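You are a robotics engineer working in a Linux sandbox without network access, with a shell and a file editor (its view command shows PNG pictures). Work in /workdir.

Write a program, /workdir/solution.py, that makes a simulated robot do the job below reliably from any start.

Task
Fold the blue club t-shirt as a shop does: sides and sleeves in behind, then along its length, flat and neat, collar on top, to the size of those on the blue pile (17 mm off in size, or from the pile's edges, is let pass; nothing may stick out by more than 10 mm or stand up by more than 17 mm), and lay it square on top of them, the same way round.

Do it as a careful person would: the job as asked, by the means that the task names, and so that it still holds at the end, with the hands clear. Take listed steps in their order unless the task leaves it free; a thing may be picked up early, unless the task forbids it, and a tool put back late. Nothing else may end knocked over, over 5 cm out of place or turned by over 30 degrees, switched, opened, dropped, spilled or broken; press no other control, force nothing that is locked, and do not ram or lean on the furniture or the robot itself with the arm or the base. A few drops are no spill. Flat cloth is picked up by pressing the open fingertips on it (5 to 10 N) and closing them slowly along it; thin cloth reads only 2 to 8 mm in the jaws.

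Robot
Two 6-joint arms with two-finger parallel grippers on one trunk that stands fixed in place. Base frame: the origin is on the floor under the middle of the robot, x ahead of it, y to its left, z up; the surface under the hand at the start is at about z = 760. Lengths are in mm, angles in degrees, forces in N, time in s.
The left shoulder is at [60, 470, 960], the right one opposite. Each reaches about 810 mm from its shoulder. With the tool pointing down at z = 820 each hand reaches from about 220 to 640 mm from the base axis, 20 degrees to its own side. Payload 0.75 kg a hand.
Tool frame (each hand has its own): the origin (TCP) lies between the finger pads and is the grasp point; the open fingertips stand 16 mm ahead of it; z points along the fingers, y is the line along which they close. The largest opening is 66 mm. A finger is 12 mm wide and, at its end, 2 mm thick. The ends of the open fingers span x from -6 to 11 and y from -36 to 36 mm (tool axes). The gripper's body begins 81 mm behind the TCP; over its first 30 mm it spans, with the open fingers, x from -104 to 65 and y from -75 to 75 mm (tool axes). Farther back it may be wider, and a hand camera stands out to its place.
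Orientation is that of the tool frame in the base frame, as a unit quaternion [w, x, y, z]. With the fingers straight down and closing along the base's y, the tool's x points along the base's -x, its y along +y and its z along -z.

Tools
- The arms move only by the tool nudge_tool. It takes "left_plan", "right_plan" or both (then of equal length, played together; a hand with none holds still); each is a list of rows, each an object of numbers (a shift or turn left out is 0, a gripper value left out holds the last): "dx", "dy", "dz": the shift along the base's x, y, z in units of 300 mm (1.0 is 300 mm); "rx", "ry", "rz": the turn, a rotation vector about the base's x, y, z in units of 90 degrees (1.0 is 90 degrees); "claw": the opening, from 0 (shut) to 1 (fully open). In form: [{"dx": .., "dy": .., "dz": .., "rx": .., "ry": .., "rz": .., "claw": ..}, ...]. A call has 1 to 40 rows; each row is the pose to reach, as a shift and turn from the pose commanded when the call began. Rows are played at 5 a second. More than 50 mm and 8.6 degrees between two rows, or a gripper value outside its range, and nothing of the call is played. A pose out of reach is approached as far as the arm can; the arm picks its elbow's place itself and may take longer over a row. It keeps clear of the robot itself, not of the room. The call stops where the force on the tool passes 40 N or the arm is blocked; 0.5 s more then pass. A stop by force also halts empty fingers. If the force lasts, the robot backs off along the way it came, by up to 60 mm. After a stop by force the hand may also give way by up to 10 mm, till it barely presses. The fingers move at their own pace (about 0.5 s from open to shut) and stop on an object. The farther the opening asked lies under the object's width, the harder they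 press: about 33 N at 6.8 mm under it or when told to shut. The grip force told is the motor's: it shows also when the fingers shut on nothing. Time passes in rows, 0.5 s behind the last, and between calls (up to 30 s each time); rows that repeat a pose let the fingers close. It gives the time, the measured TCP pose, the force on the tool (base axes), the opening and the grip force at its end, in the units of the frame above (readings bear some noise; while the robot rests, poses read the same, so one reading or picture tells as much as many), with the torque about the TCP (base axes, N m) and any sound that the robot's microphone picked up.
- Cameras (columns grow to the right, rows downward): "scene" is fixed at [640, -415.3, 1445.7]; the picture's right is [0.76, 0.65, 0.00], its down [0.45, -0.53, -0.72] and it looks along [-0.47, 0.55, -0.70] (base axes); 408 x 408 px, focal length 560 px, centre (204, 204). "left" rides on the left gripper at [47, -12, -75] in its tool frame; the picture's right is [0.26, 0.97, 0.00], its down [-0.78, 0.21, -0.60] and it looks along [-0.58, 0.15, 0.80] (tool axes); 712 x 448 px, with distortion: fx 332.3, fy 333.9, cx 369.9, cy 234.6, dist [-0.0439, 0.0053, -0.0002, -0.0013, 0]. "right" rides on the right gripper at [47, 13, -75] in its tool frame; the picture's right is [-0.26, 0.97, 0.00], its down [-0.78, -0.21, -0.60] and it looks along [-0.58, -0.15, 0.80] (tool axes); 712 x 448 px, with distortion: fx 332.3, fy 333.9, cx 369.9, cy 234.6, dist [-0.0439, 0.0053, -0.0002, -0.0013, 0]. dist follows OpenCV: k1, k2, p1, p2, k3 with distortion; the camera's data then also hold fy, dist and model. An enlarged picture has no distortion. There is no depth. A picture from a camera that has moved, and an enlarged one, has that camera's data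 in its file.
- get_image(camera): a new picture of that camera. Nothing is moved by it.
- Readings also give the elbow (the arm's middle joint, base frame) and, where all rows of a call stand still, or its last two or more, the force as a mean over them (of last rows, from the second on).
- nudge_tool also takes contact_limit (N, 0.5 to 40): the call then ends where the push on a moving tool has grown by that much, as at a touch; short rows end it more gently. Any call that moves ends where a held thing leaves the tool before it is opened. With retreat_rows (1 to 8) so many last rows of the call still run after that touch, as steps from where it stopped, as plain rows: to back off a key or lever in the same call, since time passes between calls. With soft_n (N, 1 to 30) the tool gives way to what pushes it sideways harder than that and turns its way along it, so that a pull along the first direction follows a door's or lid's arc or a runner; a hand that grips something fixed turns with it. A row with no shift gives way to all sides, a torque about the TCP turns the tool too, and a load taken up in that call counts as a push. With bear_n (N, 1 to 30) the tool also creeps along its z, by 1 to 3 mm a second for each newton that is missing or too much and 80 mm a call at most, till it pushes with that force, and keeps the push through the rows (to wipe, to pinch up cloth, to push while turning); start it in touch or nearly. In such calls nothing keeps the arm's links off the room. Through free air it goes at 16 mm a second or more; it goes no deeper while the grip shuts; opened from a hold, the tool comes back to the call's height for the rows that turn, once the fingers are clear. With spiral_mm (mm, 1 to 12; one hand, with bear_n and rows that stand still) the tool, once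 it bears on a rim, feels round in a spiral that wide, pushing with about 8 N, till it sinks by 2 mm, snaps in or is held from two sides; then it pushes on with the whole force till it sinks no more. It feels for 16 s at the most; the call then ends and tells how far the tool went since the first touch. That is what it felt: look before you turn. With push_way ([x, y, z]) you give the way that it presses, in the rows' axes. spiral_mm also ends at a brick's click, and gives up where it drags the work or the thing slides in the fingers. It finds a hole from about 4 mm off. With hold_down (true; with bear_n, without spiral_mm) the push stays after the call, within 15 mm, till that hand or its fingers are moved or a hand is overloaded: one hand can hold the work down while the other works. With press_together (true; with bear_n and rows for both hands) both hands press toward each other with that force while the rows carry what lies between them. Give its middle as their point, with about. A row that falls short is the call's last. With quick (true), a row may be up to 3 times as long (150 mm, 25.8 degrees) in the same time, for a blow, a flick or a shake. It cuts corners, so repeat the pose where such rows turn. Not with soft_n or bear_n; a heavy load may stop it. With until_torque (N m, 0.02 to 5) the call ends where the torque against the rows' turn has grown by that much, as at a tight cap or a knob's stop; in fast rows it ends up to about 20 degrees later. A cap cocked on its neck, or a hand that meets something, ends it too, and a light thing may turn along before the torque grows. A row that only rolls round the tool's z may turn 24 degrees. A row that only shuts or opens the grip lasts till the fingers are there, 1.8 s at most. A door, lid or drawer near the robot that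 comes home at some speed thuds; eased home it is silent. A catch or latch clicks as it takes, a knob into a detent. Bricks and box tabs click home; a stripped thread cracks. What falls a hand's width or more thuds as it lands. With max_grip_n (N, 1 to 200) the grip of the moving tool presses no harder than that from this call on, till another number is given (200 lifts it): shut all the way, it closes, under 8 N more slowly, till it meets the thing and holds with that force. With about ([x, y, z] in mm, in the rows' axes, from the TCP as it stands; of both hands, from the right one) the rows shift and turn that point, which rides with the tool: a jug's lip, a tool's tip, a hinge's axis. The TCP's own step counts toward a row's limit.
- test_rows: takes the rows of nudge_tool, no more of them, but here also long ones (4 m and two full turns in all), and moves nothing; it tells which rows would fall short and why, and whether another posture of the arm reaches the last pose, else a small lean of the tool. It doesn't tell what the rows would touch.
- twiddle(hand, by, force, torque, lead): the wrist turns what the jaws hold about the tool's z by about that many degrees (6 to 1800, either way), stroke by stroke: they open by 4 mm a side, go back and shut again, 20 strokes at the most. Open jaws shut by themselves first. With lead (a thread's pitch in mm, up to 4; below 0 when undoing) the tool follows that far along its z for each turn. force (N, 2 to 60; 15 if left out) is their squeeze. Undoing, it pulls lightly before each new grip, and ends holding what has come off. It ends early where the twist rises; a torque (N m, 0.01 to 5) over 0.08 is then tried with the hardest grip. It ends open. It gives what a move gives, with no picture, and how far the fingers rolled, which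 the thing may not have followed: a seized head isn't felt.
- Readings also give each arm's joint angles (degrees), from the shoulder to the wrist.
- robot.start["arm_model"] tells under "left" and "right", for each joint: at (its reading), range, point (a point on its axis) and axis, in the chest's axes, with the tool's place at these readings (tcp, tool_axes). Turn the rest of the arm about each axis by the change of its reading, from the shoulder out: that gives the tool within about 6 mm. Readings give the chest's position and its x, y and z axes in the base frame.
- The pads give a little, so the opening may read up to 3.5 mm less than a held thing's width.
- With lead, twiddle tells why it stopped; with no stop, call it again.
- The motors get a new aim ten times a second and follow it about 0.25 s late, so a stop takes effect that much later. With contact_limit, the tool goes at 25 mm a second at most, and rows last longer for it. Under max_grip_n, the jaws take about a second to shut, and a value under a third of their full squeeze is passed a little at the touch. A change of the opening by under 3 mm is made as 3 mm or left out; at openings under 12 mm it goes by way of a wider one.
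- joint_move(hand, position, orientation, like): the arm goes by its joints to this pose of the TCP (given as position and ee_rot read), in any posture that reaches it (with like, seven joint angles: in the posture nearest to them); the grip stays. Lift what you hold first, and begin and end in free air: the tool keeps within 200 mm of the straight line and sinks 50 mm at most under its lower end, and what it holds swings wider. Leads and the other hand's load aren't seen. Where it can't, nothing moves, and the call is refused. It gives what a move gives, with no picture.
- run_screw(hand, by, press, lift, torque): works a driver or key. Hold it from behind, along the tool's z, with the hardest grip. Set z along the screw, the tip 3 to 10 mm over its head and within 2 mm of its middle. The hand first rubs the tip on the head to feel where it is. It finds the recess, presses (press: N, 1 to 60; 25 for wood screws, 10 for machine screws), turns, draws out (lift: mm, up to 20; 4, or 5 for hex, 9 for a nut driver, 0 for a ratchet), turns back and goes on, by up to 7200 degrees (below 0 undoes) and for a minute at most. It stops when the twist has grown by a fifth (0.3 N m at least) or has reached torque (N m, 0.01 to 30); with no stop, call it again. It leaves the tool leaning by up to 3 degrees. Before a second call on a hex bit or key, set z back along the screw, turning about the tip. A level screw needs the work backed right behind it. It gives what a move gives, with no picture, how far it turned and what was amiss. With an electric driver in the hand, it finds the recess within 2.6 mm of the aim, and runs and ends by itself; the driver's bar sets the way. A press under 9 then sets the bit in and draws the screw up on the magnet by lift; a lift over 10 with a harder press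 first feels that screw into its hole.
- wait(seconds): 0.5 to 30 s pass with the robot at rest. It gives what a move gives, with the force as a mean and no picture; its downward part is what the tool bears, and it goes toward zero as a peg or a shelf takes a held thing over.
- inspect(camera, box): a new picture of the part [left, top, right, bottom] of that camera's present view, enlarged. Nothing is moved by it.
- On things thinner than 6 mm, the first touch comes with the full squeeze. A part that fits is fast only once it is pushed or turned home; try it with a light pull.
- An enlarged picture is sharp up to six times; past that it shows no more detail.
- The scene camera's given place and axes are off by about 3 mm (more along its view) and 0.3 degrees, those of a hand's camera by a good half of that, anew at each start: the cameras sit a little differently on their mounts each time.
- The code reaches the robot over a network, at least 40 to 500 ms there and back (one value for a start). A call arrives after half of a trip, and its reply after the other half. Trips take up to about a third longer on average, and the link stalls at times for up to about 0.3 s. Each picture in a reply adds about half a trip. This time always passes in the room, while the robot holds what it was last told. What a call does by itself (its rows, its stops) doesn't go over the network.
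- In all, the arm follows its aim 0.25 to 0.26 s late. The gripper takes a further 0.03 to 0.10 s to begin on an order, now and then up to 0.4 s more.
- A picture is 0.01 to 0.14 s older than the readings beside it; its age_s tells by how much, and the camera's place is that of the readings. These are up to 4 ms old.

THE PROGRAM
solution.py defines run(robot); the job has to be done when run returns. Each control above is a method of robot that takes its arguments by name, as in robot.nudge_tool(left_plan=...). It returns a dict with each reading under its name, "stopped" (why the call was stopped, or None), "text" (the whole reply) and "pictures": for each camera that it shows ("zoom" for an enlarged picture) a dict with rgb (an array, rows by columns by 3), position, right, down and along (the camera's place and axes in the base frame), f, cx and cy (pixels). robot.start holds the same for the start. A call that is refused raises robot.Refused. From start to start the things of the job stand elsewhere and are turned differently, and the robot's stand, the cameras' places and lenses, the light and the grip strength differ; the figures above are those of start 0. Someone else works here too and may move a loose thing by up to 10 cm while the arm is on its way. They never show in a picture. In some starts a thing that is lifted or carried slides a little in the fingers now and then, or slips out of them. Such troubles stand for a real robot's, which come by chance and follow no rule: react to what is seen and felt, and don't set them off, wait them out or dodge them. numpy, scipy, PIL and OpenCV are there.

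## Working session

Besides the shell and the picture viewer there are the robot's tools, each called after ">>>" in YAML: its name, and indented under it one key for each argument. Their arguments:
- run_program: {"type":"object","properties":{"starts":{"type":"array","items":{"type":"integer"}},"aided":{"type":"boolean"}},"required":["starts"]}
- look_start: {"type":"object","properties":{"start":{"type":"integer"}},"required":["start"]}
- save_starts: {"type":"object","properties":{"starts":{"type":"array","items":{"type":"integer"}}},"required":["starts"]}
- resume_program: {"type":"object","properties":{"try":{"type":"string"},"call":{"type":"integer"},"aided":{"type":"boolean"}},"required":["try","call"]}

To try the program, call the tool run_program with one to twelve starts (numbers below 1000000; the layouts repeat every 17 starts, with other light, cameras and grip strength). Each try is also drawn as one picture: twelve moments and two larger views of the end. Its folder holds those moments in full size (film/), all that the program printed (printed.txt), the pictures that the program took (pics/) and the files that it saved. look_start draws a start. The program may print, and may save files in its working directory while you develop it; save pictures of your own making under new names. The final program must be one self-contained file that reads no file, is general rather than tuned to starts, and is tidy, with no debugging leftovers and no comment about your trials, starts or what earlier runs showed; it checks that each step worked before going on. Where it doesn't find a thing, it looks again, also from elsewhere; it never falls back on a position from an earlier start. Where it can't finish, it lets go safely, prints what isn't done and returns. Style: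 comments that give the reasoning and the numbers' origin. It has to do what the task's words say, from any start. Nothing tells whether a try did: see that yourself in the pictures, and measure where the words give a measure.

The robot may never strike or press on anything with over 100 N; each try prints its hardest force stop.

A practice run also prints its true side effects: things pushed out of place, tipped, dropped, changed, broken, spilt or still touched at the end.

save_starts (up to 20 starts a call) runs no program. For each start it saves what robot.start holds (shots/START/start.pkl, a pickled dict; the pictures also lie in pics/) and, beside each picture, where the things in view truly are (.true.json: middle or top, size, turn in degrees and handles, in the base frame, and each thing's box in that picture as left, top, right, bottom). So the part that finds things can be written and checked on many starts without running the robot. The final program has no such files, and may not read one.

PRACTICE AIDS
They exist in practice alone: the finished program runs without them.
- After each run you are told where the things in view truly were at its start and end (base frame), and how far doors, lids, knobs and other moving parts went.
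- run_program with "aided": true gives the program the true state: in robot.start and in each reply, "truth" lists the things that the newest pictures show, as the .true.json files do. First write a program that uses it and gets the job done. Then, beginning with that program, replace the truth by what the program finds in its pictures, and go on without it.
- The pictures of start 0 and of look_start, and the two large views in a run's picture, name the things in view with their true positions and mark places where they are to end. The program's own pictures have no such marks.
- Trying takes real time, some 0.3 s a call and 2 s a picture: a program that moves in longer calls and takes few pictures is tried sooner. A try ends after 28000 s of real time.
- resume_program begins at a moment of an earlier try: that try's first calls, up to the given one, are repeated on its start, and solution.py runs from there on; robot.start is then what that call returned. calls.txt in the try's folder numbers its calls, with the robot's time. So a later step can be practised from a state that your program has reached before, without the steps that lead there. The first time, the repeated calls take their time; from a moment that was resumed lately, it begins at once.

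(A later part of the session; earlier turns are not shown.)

View /workdir/v/m.png

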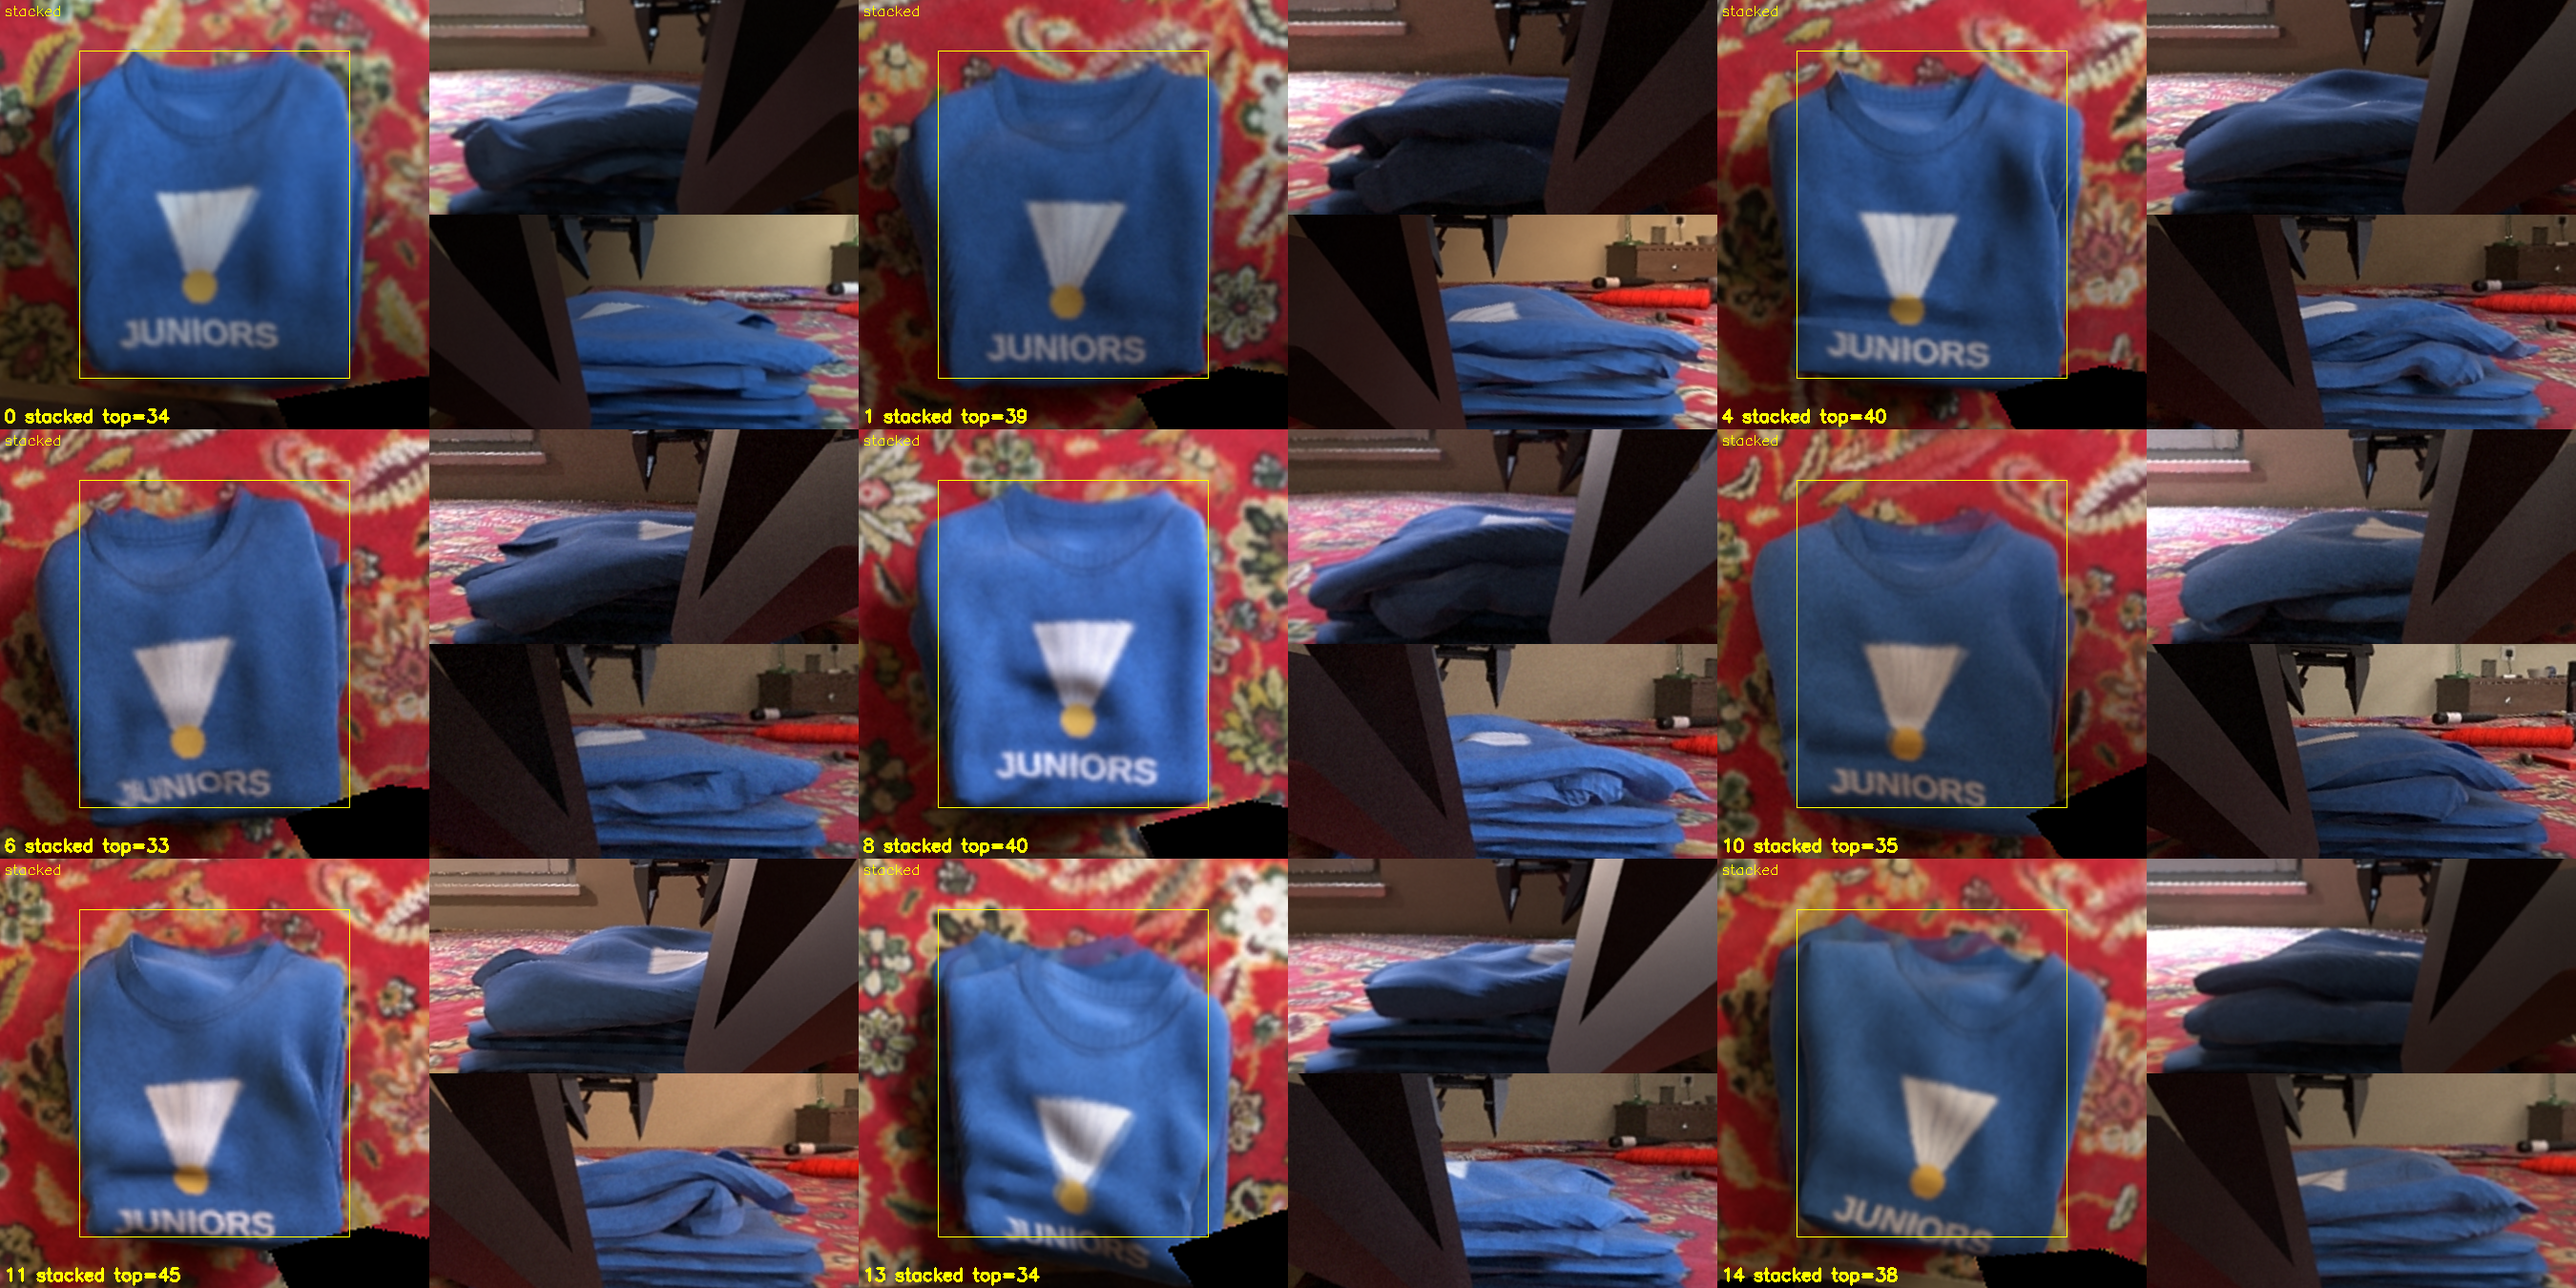

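```bash
cd /workdir; for k in 0 1 4 6 8 10 11 13 14; do echo "== $k"; sed -n '/^strip truth/,/^stacked corners/p' runs/042_start$k/log.txt | grep -v '^   #' | grep -E 'strip \[|packet \[|spots|pinch|flip|hang|mid |landed (\{|cor)|stacked|moved' | sed 's/array//g; s/np.float64//g; s/\([0-9]\.[0-9]\)[0-9]*/\1/g; s/\.0\b//g; s/DBG //' | cut -c1-235; done
```

```text
== 0
strip [399.    5.5] 274 widths [156.  167.5 175.5 177.  182.5 186.  180. ] hem [ 1.   1.5  2.   2.5 -0.5] collar [401.  400.5 401.5 403.5 408.  411.5 415.5 422.5 431.  421.5 415. ]
pinch {'left': (([ 0.8, -1.4, 14.5]), 2.2, -176, 28), 'right': (([0.9, 0.7, 1.3]), 1.6, 9, 12)}
packet [ 391.5 -128.4] -87 width [185.5 187.  184.5 186.  184.5 181.5] fold [-104.  -105.5 -106.  -106.5 -104.5] collar [102.5  99.  101.  100.   99.   99.5 102.  104.  106.  113.5 118.  115.5 106.5]
packet [ 391.6 -128.5] -87 width [186.  186.5 184.  189.  186.  181.5] fold [-104.  -104.  -105.  -106.5 -105. ] collar [103.   99.   99.5  99.   99.   99.5 103.  103.  106.  112.5 117.5 115.5 111. ]
spots [-76.  75.] [17.5 17. ]
pinch {'left': (([ 3.6, -2.8,  8.9]), 6.3, 3, 24), 'right': (([ 3.2, -2. ,  3.4]), 7.3, 3, 4)}
flip hold [20.5 19.1] [-72.6  78.1] length 222.5
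hang own [[534, 226, 838], [556, 114, 854], [521, 194, 909], [555, 159, 875], [590, 174, 830]] top 1046 w [5.7, 6.8]
mid corners [[-22, 86], [-13, -103], [123, -77], [102, 101]] own [[81, 68], [65, -74], [10, 6], [60, 3]] neck [122.8   3.8] top 138
landed {'left': (([-82. ,  76.2]), (13.8), ([ 0. , -0.1, -1. ]), -84), 'right': (([-80.3, -81.2]), (10.5), ([-0. ,  0.2, -1. ]), -77)}
landed corners [[-93, 90], [-94, -95], [105, -76], [79, 112]] own [[74, 73], [49, -78], [7, 8], [60, 2]] neck [106.7   3.2] top 40
stacked pile [(([420., 164.]), 5, 0, 791), (([441., 174.]), 2, 0, 770)] seen [424.1 165.1   5.2]
stacked corners [[-110, 83], [-116, -91], [110, -76], [84, 113]] own [[78, 74], [53, -77], [11, 10], [65, 4]] neck [110.7   3.4] top 34
== 1
strip [379.6   8.1] 275 widths [168.  174.5 177.5 172.  172.5 177.  177. ] hem [-3.5 -2.5 -6.  -7.  -8.5] collar [411.5 416.  422.  424.  418.5 416.5 416.5 416.  419.  423.5 415. ]
pinch {'left': (([ 1.3, -1.5,  3.2]), 1.8, -175, 20), 'right': (([2.4, 2.9, 3.7]), 2.6, 10, 12)}
packet [ 395.6 -114.3] -84 width [189.5 188.  181.5 179.  178.5 177.5] fold [-108. -108. -108. -103. -103.] collar [ 99.5 106.5 113.5 108.  106.5 105.  104.5 104.5 110.5 116.5 114.5 114.5 114.5]
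packet [ 395.8 -113.1] -84 width [187.5 191.  183.5 179.  176.  177.5] fold [-109.  -107.  -107.  -105.  -104.5] collar [101.  107.5 114.5 108.  107.  106.  105.5 105.  114.5 117.5 116.  115.5 115. ]
spots [-77.   78.2] [14.  20.5]
pinch {'left': (([ 0.1, -4. ,  6.7]), 6.1, 6, 28), 'right': (([ 4.9, -1.9,  5.9]), 7.5, 6, 8)}
flip hold [18.  22.9] [-77.4  82.8] length 223.6
hang own [[544, 243, 853], [545, 86, 834], [536, 171, 925], [559, 158, 873], [572, 143, 835]] top 1050 w [5.3, 7]
mid corners [[-12, 102], [-11, -89], [112, -92], [105, 97]] own [[63, 91], [91, -91], [21, 2], [66, 4]] neck [124.1 -11.2] top 133
landed {'left': (([-84.9,  76.9]), (13.6), ([-0., -0., -1.]), -91), 'right': (([-80.1, -85.9]), (13.2), ([-0. ,  0.2, -1. ]), -76)}
landed corners [[-94, 97], [-78, -102], [98, -94], [69, 109]] own [[56, 93], [87, -92], [15, 1], [61, 7]] neck [102.   -6.8] top 38
stacked pile [(([427., 165.]), -2, 0, 791), (([436., 175.]), -2, 0, 770)] seen [425.2 166.5  -1.5]
stacked corners [[-117, 83], [-105, -90], [97, -93], [69, 111]] own [[55, 95], [86, -90], [14, 2], [60, 8]] neck [101.3  -5.5] top 39
== 4
strip [382.6   5.8] 273 widths [166.  178.  183.  185.5 182.5 183.  193.5] hem [-8.  -3.5 -3.5 -5.5 -9.5] collar [417.5 423.5 424.5 419.5 418.5 419.  420.  424.5 433.  423.5 416. ]
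pinch {'left': (([ 2.4, -4.4,  9.3]), 2, -177, 20), 'right': (([ 3.5, -1.7,  3.8]), 2.4, 3, 12)}
packet [ 380.4 -117.9] -90 width [196.  190.  187.  187.  194.5 188.5] fold [-102.  -117.  -106.5 -104.5 -104.5] collar [109.  106.5 101.5  98.5  97.   98.5  98.5  98.5  99.  103.5 110.5 109.  102. ]
packet [ 380.3 -114.7] -90 width [193.  191.5 188.5 187.  193.  191.5] fold [-102.  -115.5 -117.  -107.5 -113.5] collar [112.  110.  104.5 101.5 101.  102.  102.  102.  102.  106.5 113.  112.5 105. ]
spots [-78.   81.5] [25. 22.]
pinch {'left': (([ 2.6, -2.5,  6.7]), 6, 0, 20), 'right': (([5.4, 4.3, 5.9]), 5.5, 0, 4)}
flip hold [27.5 17.7] [-75.4  87. ] length 222.9
hang own [[541, 178, 838], [550, 65, 850], [547, 143, 907], [566, 144, 878], [580, 142, 835]] top 1052 w [5.1, 4.5]
mid corners [[-16, 96], [-23, -90], [108, -80], [91, 100]] own [[81, 46], [62, -80], [33, 5], [73, 15]] neck [121.6  13.9] top 133
landed {'left': (([-76.3,  77.1]), (14.6), ([-0. , -0.1, -1. ]), -90), 'right': (([-84.6, -91.5]), (7.3), ([-0. ,  0.1, -1. ]), -77)}
landed corners [[-90, 94], [-102, -90], [77, -95], [76, 113]] own [[75, 48], [55, -84], [22, 1], [57, 19]] neck [98.6 15.7] top 40
stacked pile [(([432., 143.]), -1, 0, 791), (([442., 144.]), -3, 0, 770)] seen [432.3 144.1  -0.5]
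stacked corners [[-110, 97], [-117, -88], [69, -100], [73, 115]] own [[74, 46], [56, -83], [21, 0], [58, 21]] neck [94.8 10.7] top 40
== 6
strip [382.6   1.4] 272 widths [161.5 181.  185.5 185.5 182.5 181.  175. ] hem [-10.5  -7.5  -5.   -5.5  -4.5] collar [411.  421.  423.5 418.  414.5 415.5 417.  419.  425.5 422.  412.5]
pinch {'left': (([ 3.5, -3.5, 14.8]), 2, -178, 24), 'right': (([ 1.5, -0.2,  2.2]), 2.4, 2, 12)}
packet [ 396.7 -128.7] -92 width [187.  190.5 186.  179.5 178.  175. ] fold [ -94.5 -106.  -101.  -101.5 -104. ] collar [103.  111.5 108.5 104.  102.  103.  100.  101.   99.5 100.5 102.  107.5 103. ]
packet [ 396.5 -128.1] -91 width [193.  190.  187.  179.5 176.5 175. ] fold [ -98.5 -105.  -100.  -105.  -102.5] collar [103.  113.  108.  104.  102.5 104.   99.  102.  100.  101.5 102.5 108.5 104. ]
spots [-78.   78.3] [20. 16.]
pinch {'left': (([ 0.3, -3.3,  9. ]), 6.8, -1, 28), 'right': (([-0.8,  3.5,  4.3]), 8.2, -1, 8)}
flip hold [23.3 12.5] [-77.7  77.5] length 214.9
hang own [[524, 217, 843], [554, 117, 853], [528, 175, 934], [553, 153, 869], [577, 168, 831]] top 1047 w [5.8, 7.5]
mid corners [[-18, 95], [-1, -97], [127, -63], [86, 110]] own [[62, 68], [71, -70], [5, 3], [53, -5]] neck [124.9  16.1] top 139
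landed {'left': (([-75.6,  79.4]), (15.9), ([-0. , -0.1, -1. ]), -92), 'right': (([-84.9, -80.7]), (11.8), ([-0. ,  0.2, -1. ]), -75)}
landed corners [[-82, -89], [100, -64], [82, 109], [-86, 92]] own [[59, 68], [54, -76], [1, 7], [51, -2]] neck [96.7 19.1] top 40
stacked pile [(([426., 164.]), -3, 0, 791), (([436., 171.]), -5, 0, 770)] seen [424.6 167.4  -2. ]
stacked corners [[-127, 87], [-115, -85], [100, -58], [76, 115]] own [[56, 73], [55, -72], [0, 11], [52, 6]] neck [94.7 27. ] top 33
== 8
strip [380.7   5. ] 272 widths [166.  177.  178.  181.  181.  181.5 175. ] hem [ -6.5 -12.5  -7.5  -8.  -13. ] collar [411.  416.  421.5 427.5 420.5 418.  416.  415.  417.  421.  418. ]
pinch {'left': (([-2.2,  2.7, 25. ]), 0, -178, 28), 'right': (([ 1.9, -0.4,  3.7]), 2.5, 2, 16)}
strip [379.9   6.9] 272 widths [171.  182.5 182.5 181.  181.  180.  175.5] hem [ -8.  -14.5 -10.  -14.5 -13.5] collar [411.  416.  423.5 427.  421.  417.5 416.  415.5 417.5 423.  417.5]
pinch {'left': (([ 0.5,  1.7, 12.8]), 1.6, -178, 24), 'right': (([2. , 1.2, 3.3]), 3.3, 2, 16)}
packet [ 399.2 -125.9] -89 width [188.5 191.5 184.  180.  179.5 178. ] fold [-105.  -107.5 -113.  -108.  -109. ] collar [107.5 108.  113.5 120.  111.5 108.5 103.  106.  104.5 106.  115.  114.  111. ]
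packet [ 399.1 -124.8] -89 width [188.5 191.5 185.5 179.5 179.5 178. ] fold [-103.5 -106.  -112.  -107.  -108. ] collar [109.  109.  114.5 121.5 112.5 108.  104.  107.  105.5 107.  116.5 115.  113.5]
spots [-76.5  76.5] [19.5 16. ]
pinch {'left': (([ 3. , -6.6,  8.4]), 7.6, 1, 28), 'right': (([ 4.1, -0.9,  7.3]), 6.6, 1, 8)}
flip hold [26.1 16.9] [-73.6  80.6] length 228.6
hang own [[518, 274, 849], [528, 123, 836], [519, 200, 928], [537, 195, 862], [560, 175, 832]] top 1051 w [7.3, 4.2]
mid corners [[-16, 100], [-6, -90], [124, -80], [110, 97]] own [[74, 84], [80, -76], [12, 8], [75, 5]] neck [121.8 -13. ] top 138
landed {'left': (([-76.3,  72.5]), (14.3), ([-0., -0., -1.]), -88), 'right': (([-84. , -85.5]), (9.6), ([-0.1,  0.3, -1. ]), -73)}
landed corners [[-87, 96], [-95, -94], [118, -67], [88, 107]] own [[60, 87], [58, -76], [0, 9], [74, 11]] neck [105.8 -12.6] top 39
stacked pile [(([403., 187.]), 1, 0, 791), (([412., 191.]), -1, 0, 770)] seen [401.9 186.5   1.7]
stacked corners [[-115, 82], [-109, -92], [119, -67], [88, 106]] own [[58, 87], [59, -77], [0, 8], [74, 11]] neck [105.8 -11.8] top 40
== 10
strip [410.6   7.8] 271 widths [179.5 187.  193.  190.5 188.5 187.  178. ] hem [-6.  -4.   0.   0.5 -0.5] collar [410.  418.  426.  417.5 414.5 412.  412.  415.5 421.5 416.5 408.5]
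pinch {'left': (([ 2. , -2.7,  4.9]), 2.4, -179, 24), 'right': (([2. , 0.3, 4.2]), 4.4, 6, 20)}
packet [ 401.5 -111.8] -92 width [199.  199.  193.5 190.  184.  179.5] fold [ -96.5 -100.5 -102.  -104.5 -103. ] collar [107.  105.  102.  101.5 102.   99.  100.5 100.5 102.5 105.  109.5 113.5 102.5]
packet [ 401.5 -111.2] -92 width [199.  199.  195.  190.  185.5 179.5] fold [ -96.  -100.  -102.5 -105.5 -102. ] collar [107.5 106.  102.5 102.  103.  100.  102.5 102.  103.  106.  110.5 114.  103. ]
spots [-81.8  83. ] [19.5 17. ]
pinch {'left': (([-0.9, -6.9,  8.4]), 6.8, -7, 28), 'right': (([-1.3, -0.2,  6.7]), 6.8, 8, 12)}
flip hold [26.5 17.3] [-82.4  81.7] length 215.7
hang own [[615, 215, 824], [589, 75, 852], [585, 150, 916], [612, 124, 874], [644, 120, 833]] top 1043 w [6.4, 6.4]
mid corners [[-23, -90], [128, -59], [95, 103], [-15, 102]] own [[86, 94], [56, -58], [1, 18], [57, 1]] neck [123.4  -2. ] top 133
landed {'left': (([-74.5,  81.9]), (15.6), ([-0., -0., -1.]), -101), 'right': (([-89.1, -84.9]), (11.1), ([-0. ,  0.4, -0.9]), -81)}
landed corners [[-89, -101], [79, -87], [80, 112], [-80, 97]] own [[78, 95], [51, -64], [-3, 17], [50, 3]] neck [92.9  1.9] top 42
stacked pile [(([497., 139.]), -6, 0, 791), (([506., 137.]), -8, 0, 770)] seen [494.4 142.5  -5.8]
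stacked corners [[-134, -83], [76, -84], [79, 114], [-114, 97]] own [[75, 97], [49, -60], [-6, 20], [48, 5]] neck [89.   4.3] top 35
== 11
strip [384.6   2.5] 272 widths [168.  175.  178.  182.5 181.5 190.  177. ] hem [-6.  -3.5 -4.  -4.5 -5. ] collar [405.5 418.5 418.5 416.  415.  417.5 421.  423.  428.5 423.5 415. ]
pinch {'left': (([ 3.3, -5.1,  5.9]), 2.8, -178, 20), 'right': (([0.9, 1. , 4.1]), 2.8, 2, 12)}
packet [ 375.4 -132.8] -90 width [187.  184.  189.5 187.  189.5 187. ] fold [ -95.5  -97.   -97.5 -103.5 -107. ] collar [103.5 106.5 109.5 108.  106.5 102.   91.   91.   92.5  94.   95.5 100.   96.5]
packet [ 375.4 -129.2] -91 width [187.  184.  190.  187.  188.5 189. ] fold [-103.5  -93.5 -105.5 -100.  -103.5] collar [106.5 110.5 112.5 111.5 110.  106.   95.   94.5  96.   97.5  97.5 102.5 100. ]
spots [-72.8  74.7] [13.5 13.5]
pinch {'left': (([ 2.4, -4.3,  8.8]), 8.7, -1, 20), 'right': (([2.2, 1. , 5.8]), 6.5, -1, 0)}
flip hold [17.7 12.5] [-70.3  76.8] length 212.3
hang own [[513, 231, 822], [526, 134, 847], [527, 212, 936], [551, 182, 887], [552, 188, 834]] top 1044 w [8, 6]
mid corners [[-9, 91], [-14, -83], [101, -78], [127, 62]] own [[102, 46], [64, -59], [14, 26], [67, -4]] neck [119.    5.4] top 138
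landed {'left': (([-77.1,  70.4]), (15.1), ([-0. , -0.1, -1. ]), -87), 'right': (([-81.9, -81.3]), (11.6), ([-0.1,  0.3, -1. ]), -75)}
landed corners [[-83, 89], [-82, -93], [72, -85], [72, 100]] own [[72, 41], [52, -61], [-11, 26], [44, -1]] neck [87.   6.9] top 44
stacked pile [(([417., 183.]), 2, 0, 791), (([424., 186.]), -1, 0, 770)] seen [416.4 183.2   2.6]
stacked corners [[-109, 92], [-119, -87], [71, -86], [73, 100]] own [[71, 42], [51, -61], [-12, 26], [44, -1]] neck [86.3  6. ] top 45
== 13
strip [436.    0.7] 274 widths [158.  164.5 168.  166.5 166.  165.  177. ] hem [-1.5  0.   0.  -2.5 -3.5] collar [399.  409.5 418.5 415.5 415.  414.5 417.  421.  426.5 430.5 416. ]
pinch {'left': (([ 0.7, -4.7,  6.9]), 3.2, -171, 32), 'right': (([2.1, 1.9, 4.3]), 2.9, 9, 20)}
packet [431.8 -96.1] -88 width [178.5 178.5 176.5 175.5 172.  168. ] fold [ -96.  -101.  -105.5 -113.  -103. ] collar [110.5 108.  107.  106.  104.5 103.5 102.5  98.   97.5 100.  104.  106.  108. ]
packet [431.8 -94.8] -88 width [178.  178.  176.5 175.5 172.  170.5] fold [ -99.5 -101.5 -106.  -113.5 -119. ] collar [108.5 109.5 108.  107.  106.  105.  104.   98.   98.5 101.5 106.5 107.  108. ]
spots [-71.5  71. ] [25.5  6.5]
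pinch {'left': (([-1.4, -4.4,  4.6]), 4.7, -23, 44), 'right': (([ 5.7, -4.2,  5.4]), 5.8, 42, 20)}
flip hold [29.9 10.9] [-73.1  76.5] length 217.5
hang own [[577, 176, 820], [572, 102, 834], [572, 145, 933], [576, 120, 879], [594, 136, 838]] top 1041 w [4, 5]
mid corners [[-33, -97], [77, -88], [84, 91], [-22, 75]] own [[79, 23], [48, -57], [-18, -7], [37, -29]] neck [ 87.6 -18. ] top 139
landed {'left': (([-72. ,  69.5]), (14.9), ([-0., -0., -1.]), -117), 'right': (([-90.6, -78.2]), (13.5), ([-0.3,  0.5, -0.8]), -58)}
landed corners [[-106, -101], [53, -97], [67, 91], [-94, 66]] own [[74, 22], [43, -67], [-34, -10], [31, -31]] neck [ 68.6 -18.5] top 46
stacked pile [(([479., 151.]), -2, 0, 791), (([494., 155.]), -4, 0, 770)] seen [478.9 150.2  -1.5]
stacked corners [[-146, -80], [54, -98], [66, 89], [-119, 74]] own [[74, 22], [43, -68], [-33, -12], [31, -32]] neck [ 69.7 -19.6] top 34
== 14
strip [392.6   5.7] 273 widths [165.  168.  170.5 169.5 166.5 170.5 176.5] hem [  0.5  -2.5  -6.   -6.5 -11. ] collar [411.  418.  427.5 417.5 415.5 410.5 411.  413.5 419.  423.5 410. ]
pinch {'left': (([ 1.2,  1.6, 19.2]), 0, -177, 28), 'right': (([ 2.8, -0.1,  7.5]), 2.9, 3, 16)}
strip [394.6   6.6] 273 widths [169.  175.5 178.  173.5 168.  172.5 173.5] hem [ 1.5 -1.5 -4.5 -4.5 -8.5] collar [412.5 418.5 428.5 418.5 416.5 411.  412.  414.5 419.5 423.5 407.5]
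pinch {'left': (([ 2.7, -3.9,  6.3]), 3.1, -177, 24), 'right': (([6.6, 2.1, 7.5]), 3.4, 3, 16)}
packet [ 398.6 -131.6] -81 width [186.5 186.5 184.5 181.5 178.5 172.5] fold [-110.  -105.  -102.  -101.5 -104.5] collar [ 93.  102.5  98.   93.5  95.   95.   92.   93.5  95.   98.5 117.  116.5 115. ]
packet [ 398.2 -129.8] -81 width [186.5 186.  183.5 182.5 179.5 174. ] fold [-108.  -106.  -101.5 -101.5 -104. ] collar [ 96.5 104.  100.5  97.   98.5  97.   93.5  95.5  97.  100.  118.5 118.5 117. ]
spots [-74.5  76.5] [14.  16.5]
pinch {'left': (([ 1.9, -3.7,  7.4]), 5.6, 9, 24), 'right': (([4.4, 4.1, 9.7]), 7, 9, 4)}
flip hold [18.  13.1] [-73.2  81.5] length 222.4
hang own [[571, 176, 832], [576, 60, 840], [571, 158, 918], [592, 119, 886], [612, 104, 843]] top 1048 w [4.9, 6.4]
mid corners [[-13, 93], [-11, -92], [102, -94], [119, 83]] own [[101, 63], [73, -73], [28, 31], [81, -9]] neck [121.7 -17.5] top 139
landed {'left': (([-82.8,  77. ]), (12.8), ([-0. , -0.2, -1. ]), -86), 'right': (([-82.1, -82.8]), (14.8), ([ 0.,  0., -1.]), -81)}
landed corners [[-87, 95], [-85, -99], [82, -96], [78, 108]] own [[87, 79], [72, -78], [17, 32], [57, -5]] neck [ 90.1 -10.1] top 36
stacked pile [(([447., 112.]), 8, 0, 791), (([465., 124.]), 0, 0, 770)] seen [449.4 117.4   4.2]
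stacked corners [[-103, 92], [-127, -78], [64, -107], [89, 108]] own [[96, 76], [68, -81], [20, 30], [52, -15]] neck [ 78.4 -31.2] top 38
```

```bash
cd /workdir && for k in 0 1 4 6 8 10 11 13 14; do echo "== $k"; sed -n '/^packet truth/,$p' runs/042_start$k/log.txt | grep -E 'DBG pile|pushed|TROUBLE|^home|stacked pile' | sed 's/array//g; s/np.float64//g; s/\([0-9]\.[0-9]\)[0-9]*/\1/g; s/\.0\b//g; s/DBG //' | cut -c1-170; done
```

```text
== 0
pile score 0.8
pile [568.4 215.4   1.3] [(([572., 216.]), 1, 0, 791), (([582., 219.]), -2, 0, 770)]
pushed 180 150 0 [418.4 211.9   1.3]
pile score 0.7
pile [421.2 191.4  10.2] [(([419., 191.]), 11, 0, 791), (([439., 205.]), 7, 0, 770)]
TROUBLE in push a move was stopped: stopped in row 4 (left hand): the force on the tool passed its limit at 40 N (the readings are from after the stop); the commanded pos
pushed 270 30 -7.1 [421.2 191.4  10.2]
pile score 0.7
pile [421.3 191.1  10.1] [(([419., 191.]), 11, 0, 791), (([439., 205.]), 7, 0, 770)]
pushed 270 30 -7.1 [424.7 161.3   2.9]
pile score 0.8
pile [424.1 165.1   5.2] [(([420., 164.]), 5, 0, 791), (([441., 174.]), 2, 0, 770)]
stacked pile [(([420., 164.]), 5, 0, 791), (([441., 174.]), 2, 0, 770)] seen [424.1 165.1   5.2]
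TROUBLE in push a move was stopped: stopped in row 6 (left hand): the force on the tool passed its limit at 43 N (the readings are from after the stop); the commanded pos
pushed 0 140 -16.8 [424.1 165.1   5.2]
pile score 0.6
pile [445.  161.1 -77.6] [(([420., 164.]), 5, 0, 791), (([441., 174.]), 2, 0, 770)]
pushed 0 130 31.2 [506.1  46.4 -46.4]
pile score 0.5
pile [502.2  51.4 129.8] [(([480.,  39.]), 37, 0, 791), (([490.,  52.]), 33, 0, 770)]
TROUBLE in push a move was stopped: stopped in row 5 (left hand): the force on the tool passed its limit at 40 N (the readings are from after the stop); the commanded pos
pushed 0 220 -52.8 [502.2  51.4 129.8]
pile score 0.5
pile [460.4 121.2 117.4] [(([439., 124.]), 20, 0, 791), (([469.,  87.]), 25, 0, 770)]
pushed 0 280 -67.2 [490.5 399.6  50.2]
pile score 0.5
pile [ 488.7  399.3 -123. ] [(([486., 428.]), -42, 0, 791), (([470., 394.]), -37, 0, 770)]
home pile [(([486., 428.]), -42, 0, 791), (([470., 394.]), -37, 0, 770)] home [568.4 215.4   1.3]
home corners [[-105, -134], [100, -99], [59, 100], [-118, 49]] neck [104.3  -9.7] top 34
== 1
pile score 0.8
pile [443.  362.   29.5] [(([445., 362.]), 29, 0, 791), (([451., 366.]), 26, 0, 770)]
pushed 180 50 -12 [397.1 342.1  17.5]
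pile score 0.8
pile [391.1 333.5  20.1] [(([392., 333.]), 20, 0, 791), (([400., 343.]), 17, 0, 770)]
pushed 270 160 -19.2 [420.3 176.2   0.9]
pile score 0.7
pile [425.2 166.5  -1.5] [(([427., 165.]), -2, 0, 791), (([436., 175.]), -2, 0, 770)]
stacked pile [(([427., 165.]), -2, 0, 791), (([436., 175.]), -2, 0, 770)] seen [425.2 166.5  -1.5]
pushed 90 180 21.5 [396.1 344.1  20.1]
pile score 0.5
pile [409.1 358.3 -63.1] [(([398., 348.]), 22, 0, 791), (([410., 349.]), 21, 0, 770)]
pushed 0 20 4.8 [418.9 340.9 -58.3]
pile score 0.5
pile [381.  363.9  29.2] [(([398., 347.]), 23, 0, 791), (([410., 349.]), 22, 0, 770)]
TROUBLE in push a move was stopped: stopped in row 7 (left hand): the force on the tool passed its limit at 40 N (the readings are from after the stop); the commanded pos
pushed 270 30 0 [381.  363.9  29.2]
pile score 0.5
pile [385.  361.1  29.6] [(([398., 347.]), 23, 0, 791), (([410., 349.]), 22, 0, 770)]
pushed 270 30 3.5 [400.6 335.5  33.2]
pile score 0.5
pile [390.6 345.9  30.4] [(([406., 335.]), 25, 0, 791), (([416., 341.]), 23, 0, 770)]
home pile [(([406., 335.]), 25, 0, 791), (([416., 341.]), 23, 0, 770)] home [443.  362.   29.5]
home corners [[-116, 85], [-105, -87], [97, -90], [86, 95]] neck [103.   -3.9] top 40
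== 4
pile score 0.7
pile [466.2 293.3 -27.5] [(([464., 293.]), -27, 0, 791), (([473., 297.]), -30, 0, 770)]
pushed 270 150 27 [429.8 147.7  -0.5]
pile score 0.7
pile [432.3 144.1  -0.5] [(([432., 144.]), -1, 0, 791), (([442., 144.]), -3, 0, 770)]
stacked pile [(([432., 143.]), -1, 0, 791), (([442., 144.]), -3, 0, 770)] seen [432.3 144.1  -0.5]
pushed 90 150 -27 [468.5 289.7 -27.5]
pile score 0.5
pile [ 480.   296.8 -110.3] [(([464., 297.]), -23, 0, 791), (([471., 293.]), -26, 0, 770)]
pushed 270 90 21.5 [391.2 311.7 -88.7]
pile score 0.5
pile [371.5 333.3  93.2] [(([358., 318.]), 4, 0, 791), (([372., 316.]), 1, 0, 770)]
pushed 0 240 -57.5 [475.2 549.8  35.6]
pile score 0.5
TROUBLE the pile is not in view
== 6
pile score 0.7
pile [426.6 359.4  -1.6] [(([427., 360.]), -2, 0, 791), (([437., 360.]), -5, 0, 770)]
pushed 270 180 0 [421.7 179.5  -1.6]
pile score 0.7
pile [424.6 167.4  -2. ] [(([426., 164.]), -3, 0, 791), (([436., 171.]), -5, 0, 770)]
stacked pile [(([426., 164.]), -3, 0, 791), (([436., 171.]), -5, 0, 770)] seen [424.6 167.4  -2. ]
pushed 90 190 0 [431.4 357.3  -2. ]
pile score 0.5
pile [444.2 374.2 -83.1] [(([431., 362.]), 2, 0, 791), (([442., 359.]), 0, 0, 770)]
pushed 270 60 14.3 [386.  359.6 -68.7]
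pile score 0.5
pile [372.8 353.8 -73.4] [(([364., 340.]), 14, 0, 791), (([376., 345.]), 12, 0, 770)]
TROUBLE in push a move was stopped: stopped in row 3 (left hand): the force on the tool passed its limit at 71 N (the readings are from after the stop); the commanded pos
pushed 90 40 9.6 [372.8 353.8 -73.4]
pile score 0.6
pile [359.8 371.2  24.7] [(([373., 343.]), 16, 0, 791), (([376., 345.]), 12, 0, 770)]
TROUBLE in push an arm has fallen short
pushed 0 70 -16.8 [359.8 371.2  24.7]
pile score 0.6
pile [359.6 369.9  25.4] [(([373., 343.]), 16, 0, 791), (([376., 345.]), 12, 0, 770)]
home pile [(([373., 343.]), 16, 0, 791), (([376., 345.]), 12, 0, 770)] home [426.6 359.4  -1.6]
home corners [[-131, 93], [-122, -81], [83, -63], [70, 116]] neck [84.9 27.7] top 33
== 8
pile score 0.7
pile [514.9 262.7  17.3] [(([517., 263.]), 17, 0, 791), (([527., 274.]), 14, 0, 770)]
pushed 180 110 -6.6 [408.2 236.   10.7]
pile score 0.7
pile [400.2 232.2  13.6] [(([401., 233.]), 13, 0, 791), (([410., 245.]), 10, 0, 770)]
pushed 270 50 -12 [406.9 182.6   1.6]
pile score 0.7
pile [401.9 186.5   1.7] [(([403., 187.]), 1, 0, 791), (([412., 191.]), -1, 0, 770)]
stacked pile [(([403., 187.]), 1, 0, 791), (([412., 191.]), -1, 0, 770)] seen [401.9 186.5   1.7]
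pushed 90 50 9 [396.5 236.2  10.7]
pile score 0.5
pile [405.5 240.1  12.8] [(([394., 242.]), 13, 0, 791), (([404., 249.]), 9, 0, 770)]
pushed 0 110 6.6 [511.2 270.5  19.4]
pile score 0.6
pile [523.3 267.7  17.5] [(([509., 268.]), 19, 0, 791), (([509., 272.]), 17, 0, 770)]
home pile [(([509., 268.]), 19, 0, 791), (([509., 272.]), 17, 0, 770)] home [514.9 262.7  17.3]
home corners [[-113, 87], [-107, -86], [120, -65], [91, 107]] neck [110.   -9.3] top 38
== 10
pile score 0.7
pile [501.8 251.3  -5.2] [(([503., 250.]), -5, 0, 791), (([513., 248.]), -8, 0, 770)]
pushed 270 110 0 [491.8 141.8  -5.2]
pile score 0.7
pile [494.4 142.5  -5.8] [(([497., 139.]), -5, 0, 791), (([506., 137.]), -8, 0, 770)]
stacked pile [(([497., 139.]), -6, 0, 791), (([506., 137.]), -8, 0, 770)] seen [494.4 142.5  -5.8]
== 11
pile score 0.7
pile [483.2 356.9  15.1] [(([484., 356.]), 14, 0, 791), (([494., 369.]), 12, 0, 770)]
pushed 180 70 -16.8 [413.7 348.8  -1.7]
pile score 0.7
pile [405.5 340.    1.6] [(([406., 340.]), 1, 0, 791), (([414., 344.]), -2, 0, 770)]
pushed 270 160 0 [410.  180.1   1.6]
pile score 0.7
pile [416.4 183.2   2.6] [(([417., 183.]), 2, 0, 791), (([424., 186.]), -1, 0, 770)]
stacked pile [(([417., 183.]), 2, 0, 791), (([424., 186.]), -1, 0, 770)] seen [416.4 183.2   2.6]
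TROUBLE in push a move was stopped: stopped in row 4 (left hand): the force on the tool passed its limit at 44 N (the readings are from after the stop); the commanded pos
pushed 0 90 0 [416.4 183.2   2.6]
pile score 0.6
pile [413.6 187.1   1.3] [(([417., 183.]), 2, 0, 791), (([424., 186.]), -1, 0, 770)]
pushed 90 150 9 [398.6 336.4  10.3]
pile score 0.6
pile [392.6 348.1   7.3] [(([402., 344.]), 13, 0, 791), (([410., 348.]), 12, 0, 770)]
pushed 270 10 2.4 [394.1 338.2   9.7]
pile score 0.6
pile [395.4 343.7   9. ] [(([401., 338.]), 12, 0, 791), (([410., 348.]), 12, 0, 770)]
TROUBLE in push a move was stopped: stopped in row 3 (left hand): the force on the tool passed its limit at 47 N (the readings are from after the stop); the commanded pos
pushed 0 90 5.3 [395.4 343.7   9. ]
pile score 0.6
pile [396.8 344.1  10. ] [(([401., 338.]), 12, 0, 791), (([410., 348.]), 12, 0, 770)]
home pile [(([401., 338.]), 12, 0, 791), (([410., 348.]), 12, 0, 770)] home [483.2 356.9  15.1]
home corners [[-110, 95], [-121, -84], [70, -83], [70, 100]] neck [85.6  8.4] top 45
== 13
pile score 0.8
pile [590.4 356.8  26.9] [(([594., 359.]), 26, 0, 791), (([601., 364.]), 23, 0, 770)]
pushed 180 120 -28.7 [473.2 330.9  -1.9]
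pile score 0.7
pile [463.1 315.6   7.7] [(([463., 318.]), 7, 0, 791), (([478., 328.]), 4, 0, 770)]
pushed 270 160 -9.6 [471.3 155.8  -1.9]
pile score 0.7
pile [478.9 150.2  -1.5] [(([479., 151.]), -2, 0, 791), (([494., 155.]), -4, 0, 770)]
stacked pile [(([479., 151.]), -2, 0, 791), (([494., 155.]), -4, 0, 770)] seen [478.9 150.2  -1.5]
pushed 90 180 0 [483.5 330.2  -1.5]
pile score 0.6
pile [478.2 339.4  -3.9] [(([481., 345.]), 4, 0, 791), (([500., 335.]), 0, 0, 770)]
pushed 270 10 2.4 [477.8 329.4  -1.5]
pile score 0.5
pile [479.7 332.5   0.8] [(([473., 331.]), 1, 0, 791), (([499., 334.]), 0, 0, 770)]
TROUBLE in push a move was stopped: stopped in row 4 (left hand): the force on the tool passed its limit at 58 N (the readings are from after the stop); the commanded pos
pushed 0 110 26.4 [479.7 332.5   0.8]
pile score 0.5
pile [480.1 332.3   0.8] [(([473., 331.]), 1, 0, 791), (([499., 334.]), 0, 0, 770)]
TROUBLE in push a move was stopped: stopped in row 7 (left hand): the force on the tool passed its limit at 46 N (the readings are from after the stop); the commanded pos
pushed 0 110 26.4 [480.1 332.3   0.8]
pile score 0.6
pile [492.8 331.3   5.2] [(([499., 331.]), 4, 0, 791), (([502., 335.]), 1, 0, 770)]
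home pile [(([499., 331.]), 4, 0, 791), (([502., 335.]), 1, 0, 770)] home [590.4 356.8  26.9]
home corners [[-118, 78], [-145, -80], [58, -89], [59, 94]] neck [ 69.4 -10.9] top 33
== 14
pile score 0.7
pile [573.5 223.2 -16.2] [(([577., 222.]), -17, 0, 791), (([587., 223.]), -19, 0, 770)]
pushed 270 80 14.3 [560.9 144.2  -1.8]
pile score 0.7
pile [563.5 134.7   0.1] [(([567., 134.]), -2, 0, 791), (([577., 134.]), -4, 0, 770)]
pushed 180 100 0 [463.5 134.5   0.1]
pile score 0.7
pile [449.4 117.4   4.2] [(([447., 112.]), 8, 0, 791), (([465., 124.]), 0, 0, 770)]
stacked pile [(([447., 112.]), 8, 0, 791), (([465., 124.]), 0, 0, 770)] seen [449.4 117.4   4.2]
pushed 0 90 -21.5 [538.8 107.2 -17.4]
pile score 0.5
pile [549.2 104.9  71.6] [(([535.,  98.]), -10, 0, 791), (([537., 103.]), -14, 0, 770)]
pushed 90 120 -28.7 [448.3 169.8  42.8]
pile score 0.5
pile [414.7 188.2 -34.3] [(([398., 179.]), -36, 0, 792), (([418., 169.]), -37, 0, 770)]
pushed 90 90 10.7 [458.1 267.  -23.5]
pile score 0.6
pile [458.8 272.6 -21.7] [(([451., 283.]), -19, 0, 791), (([473., 269.]), -21, 0, 770)]
TROUBLE in push a move was stopped: stopped in row 5 (left hand): the force on the tool passed its limit at 50 N (the readings are from after the stop); the commanded pos
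pushed 0 120 7.1 [458.8 272.6 -21.7]
pile score 0.6
pile [459.5 271.4 -21.9] [(([456., 281.]), -17, 0, 791), (([473., 269.]), -21, 0, 770)]
home pile [(([456., 281.]), -17, 0, 791), (([473., 269.]), -21, 0, 770)] home [573.5 223.2 -16.2]
home corners [[-127, -74], [95, -78], [92, 107], [-105, 96]] neck [ 85.8 -24. ] top 35
```

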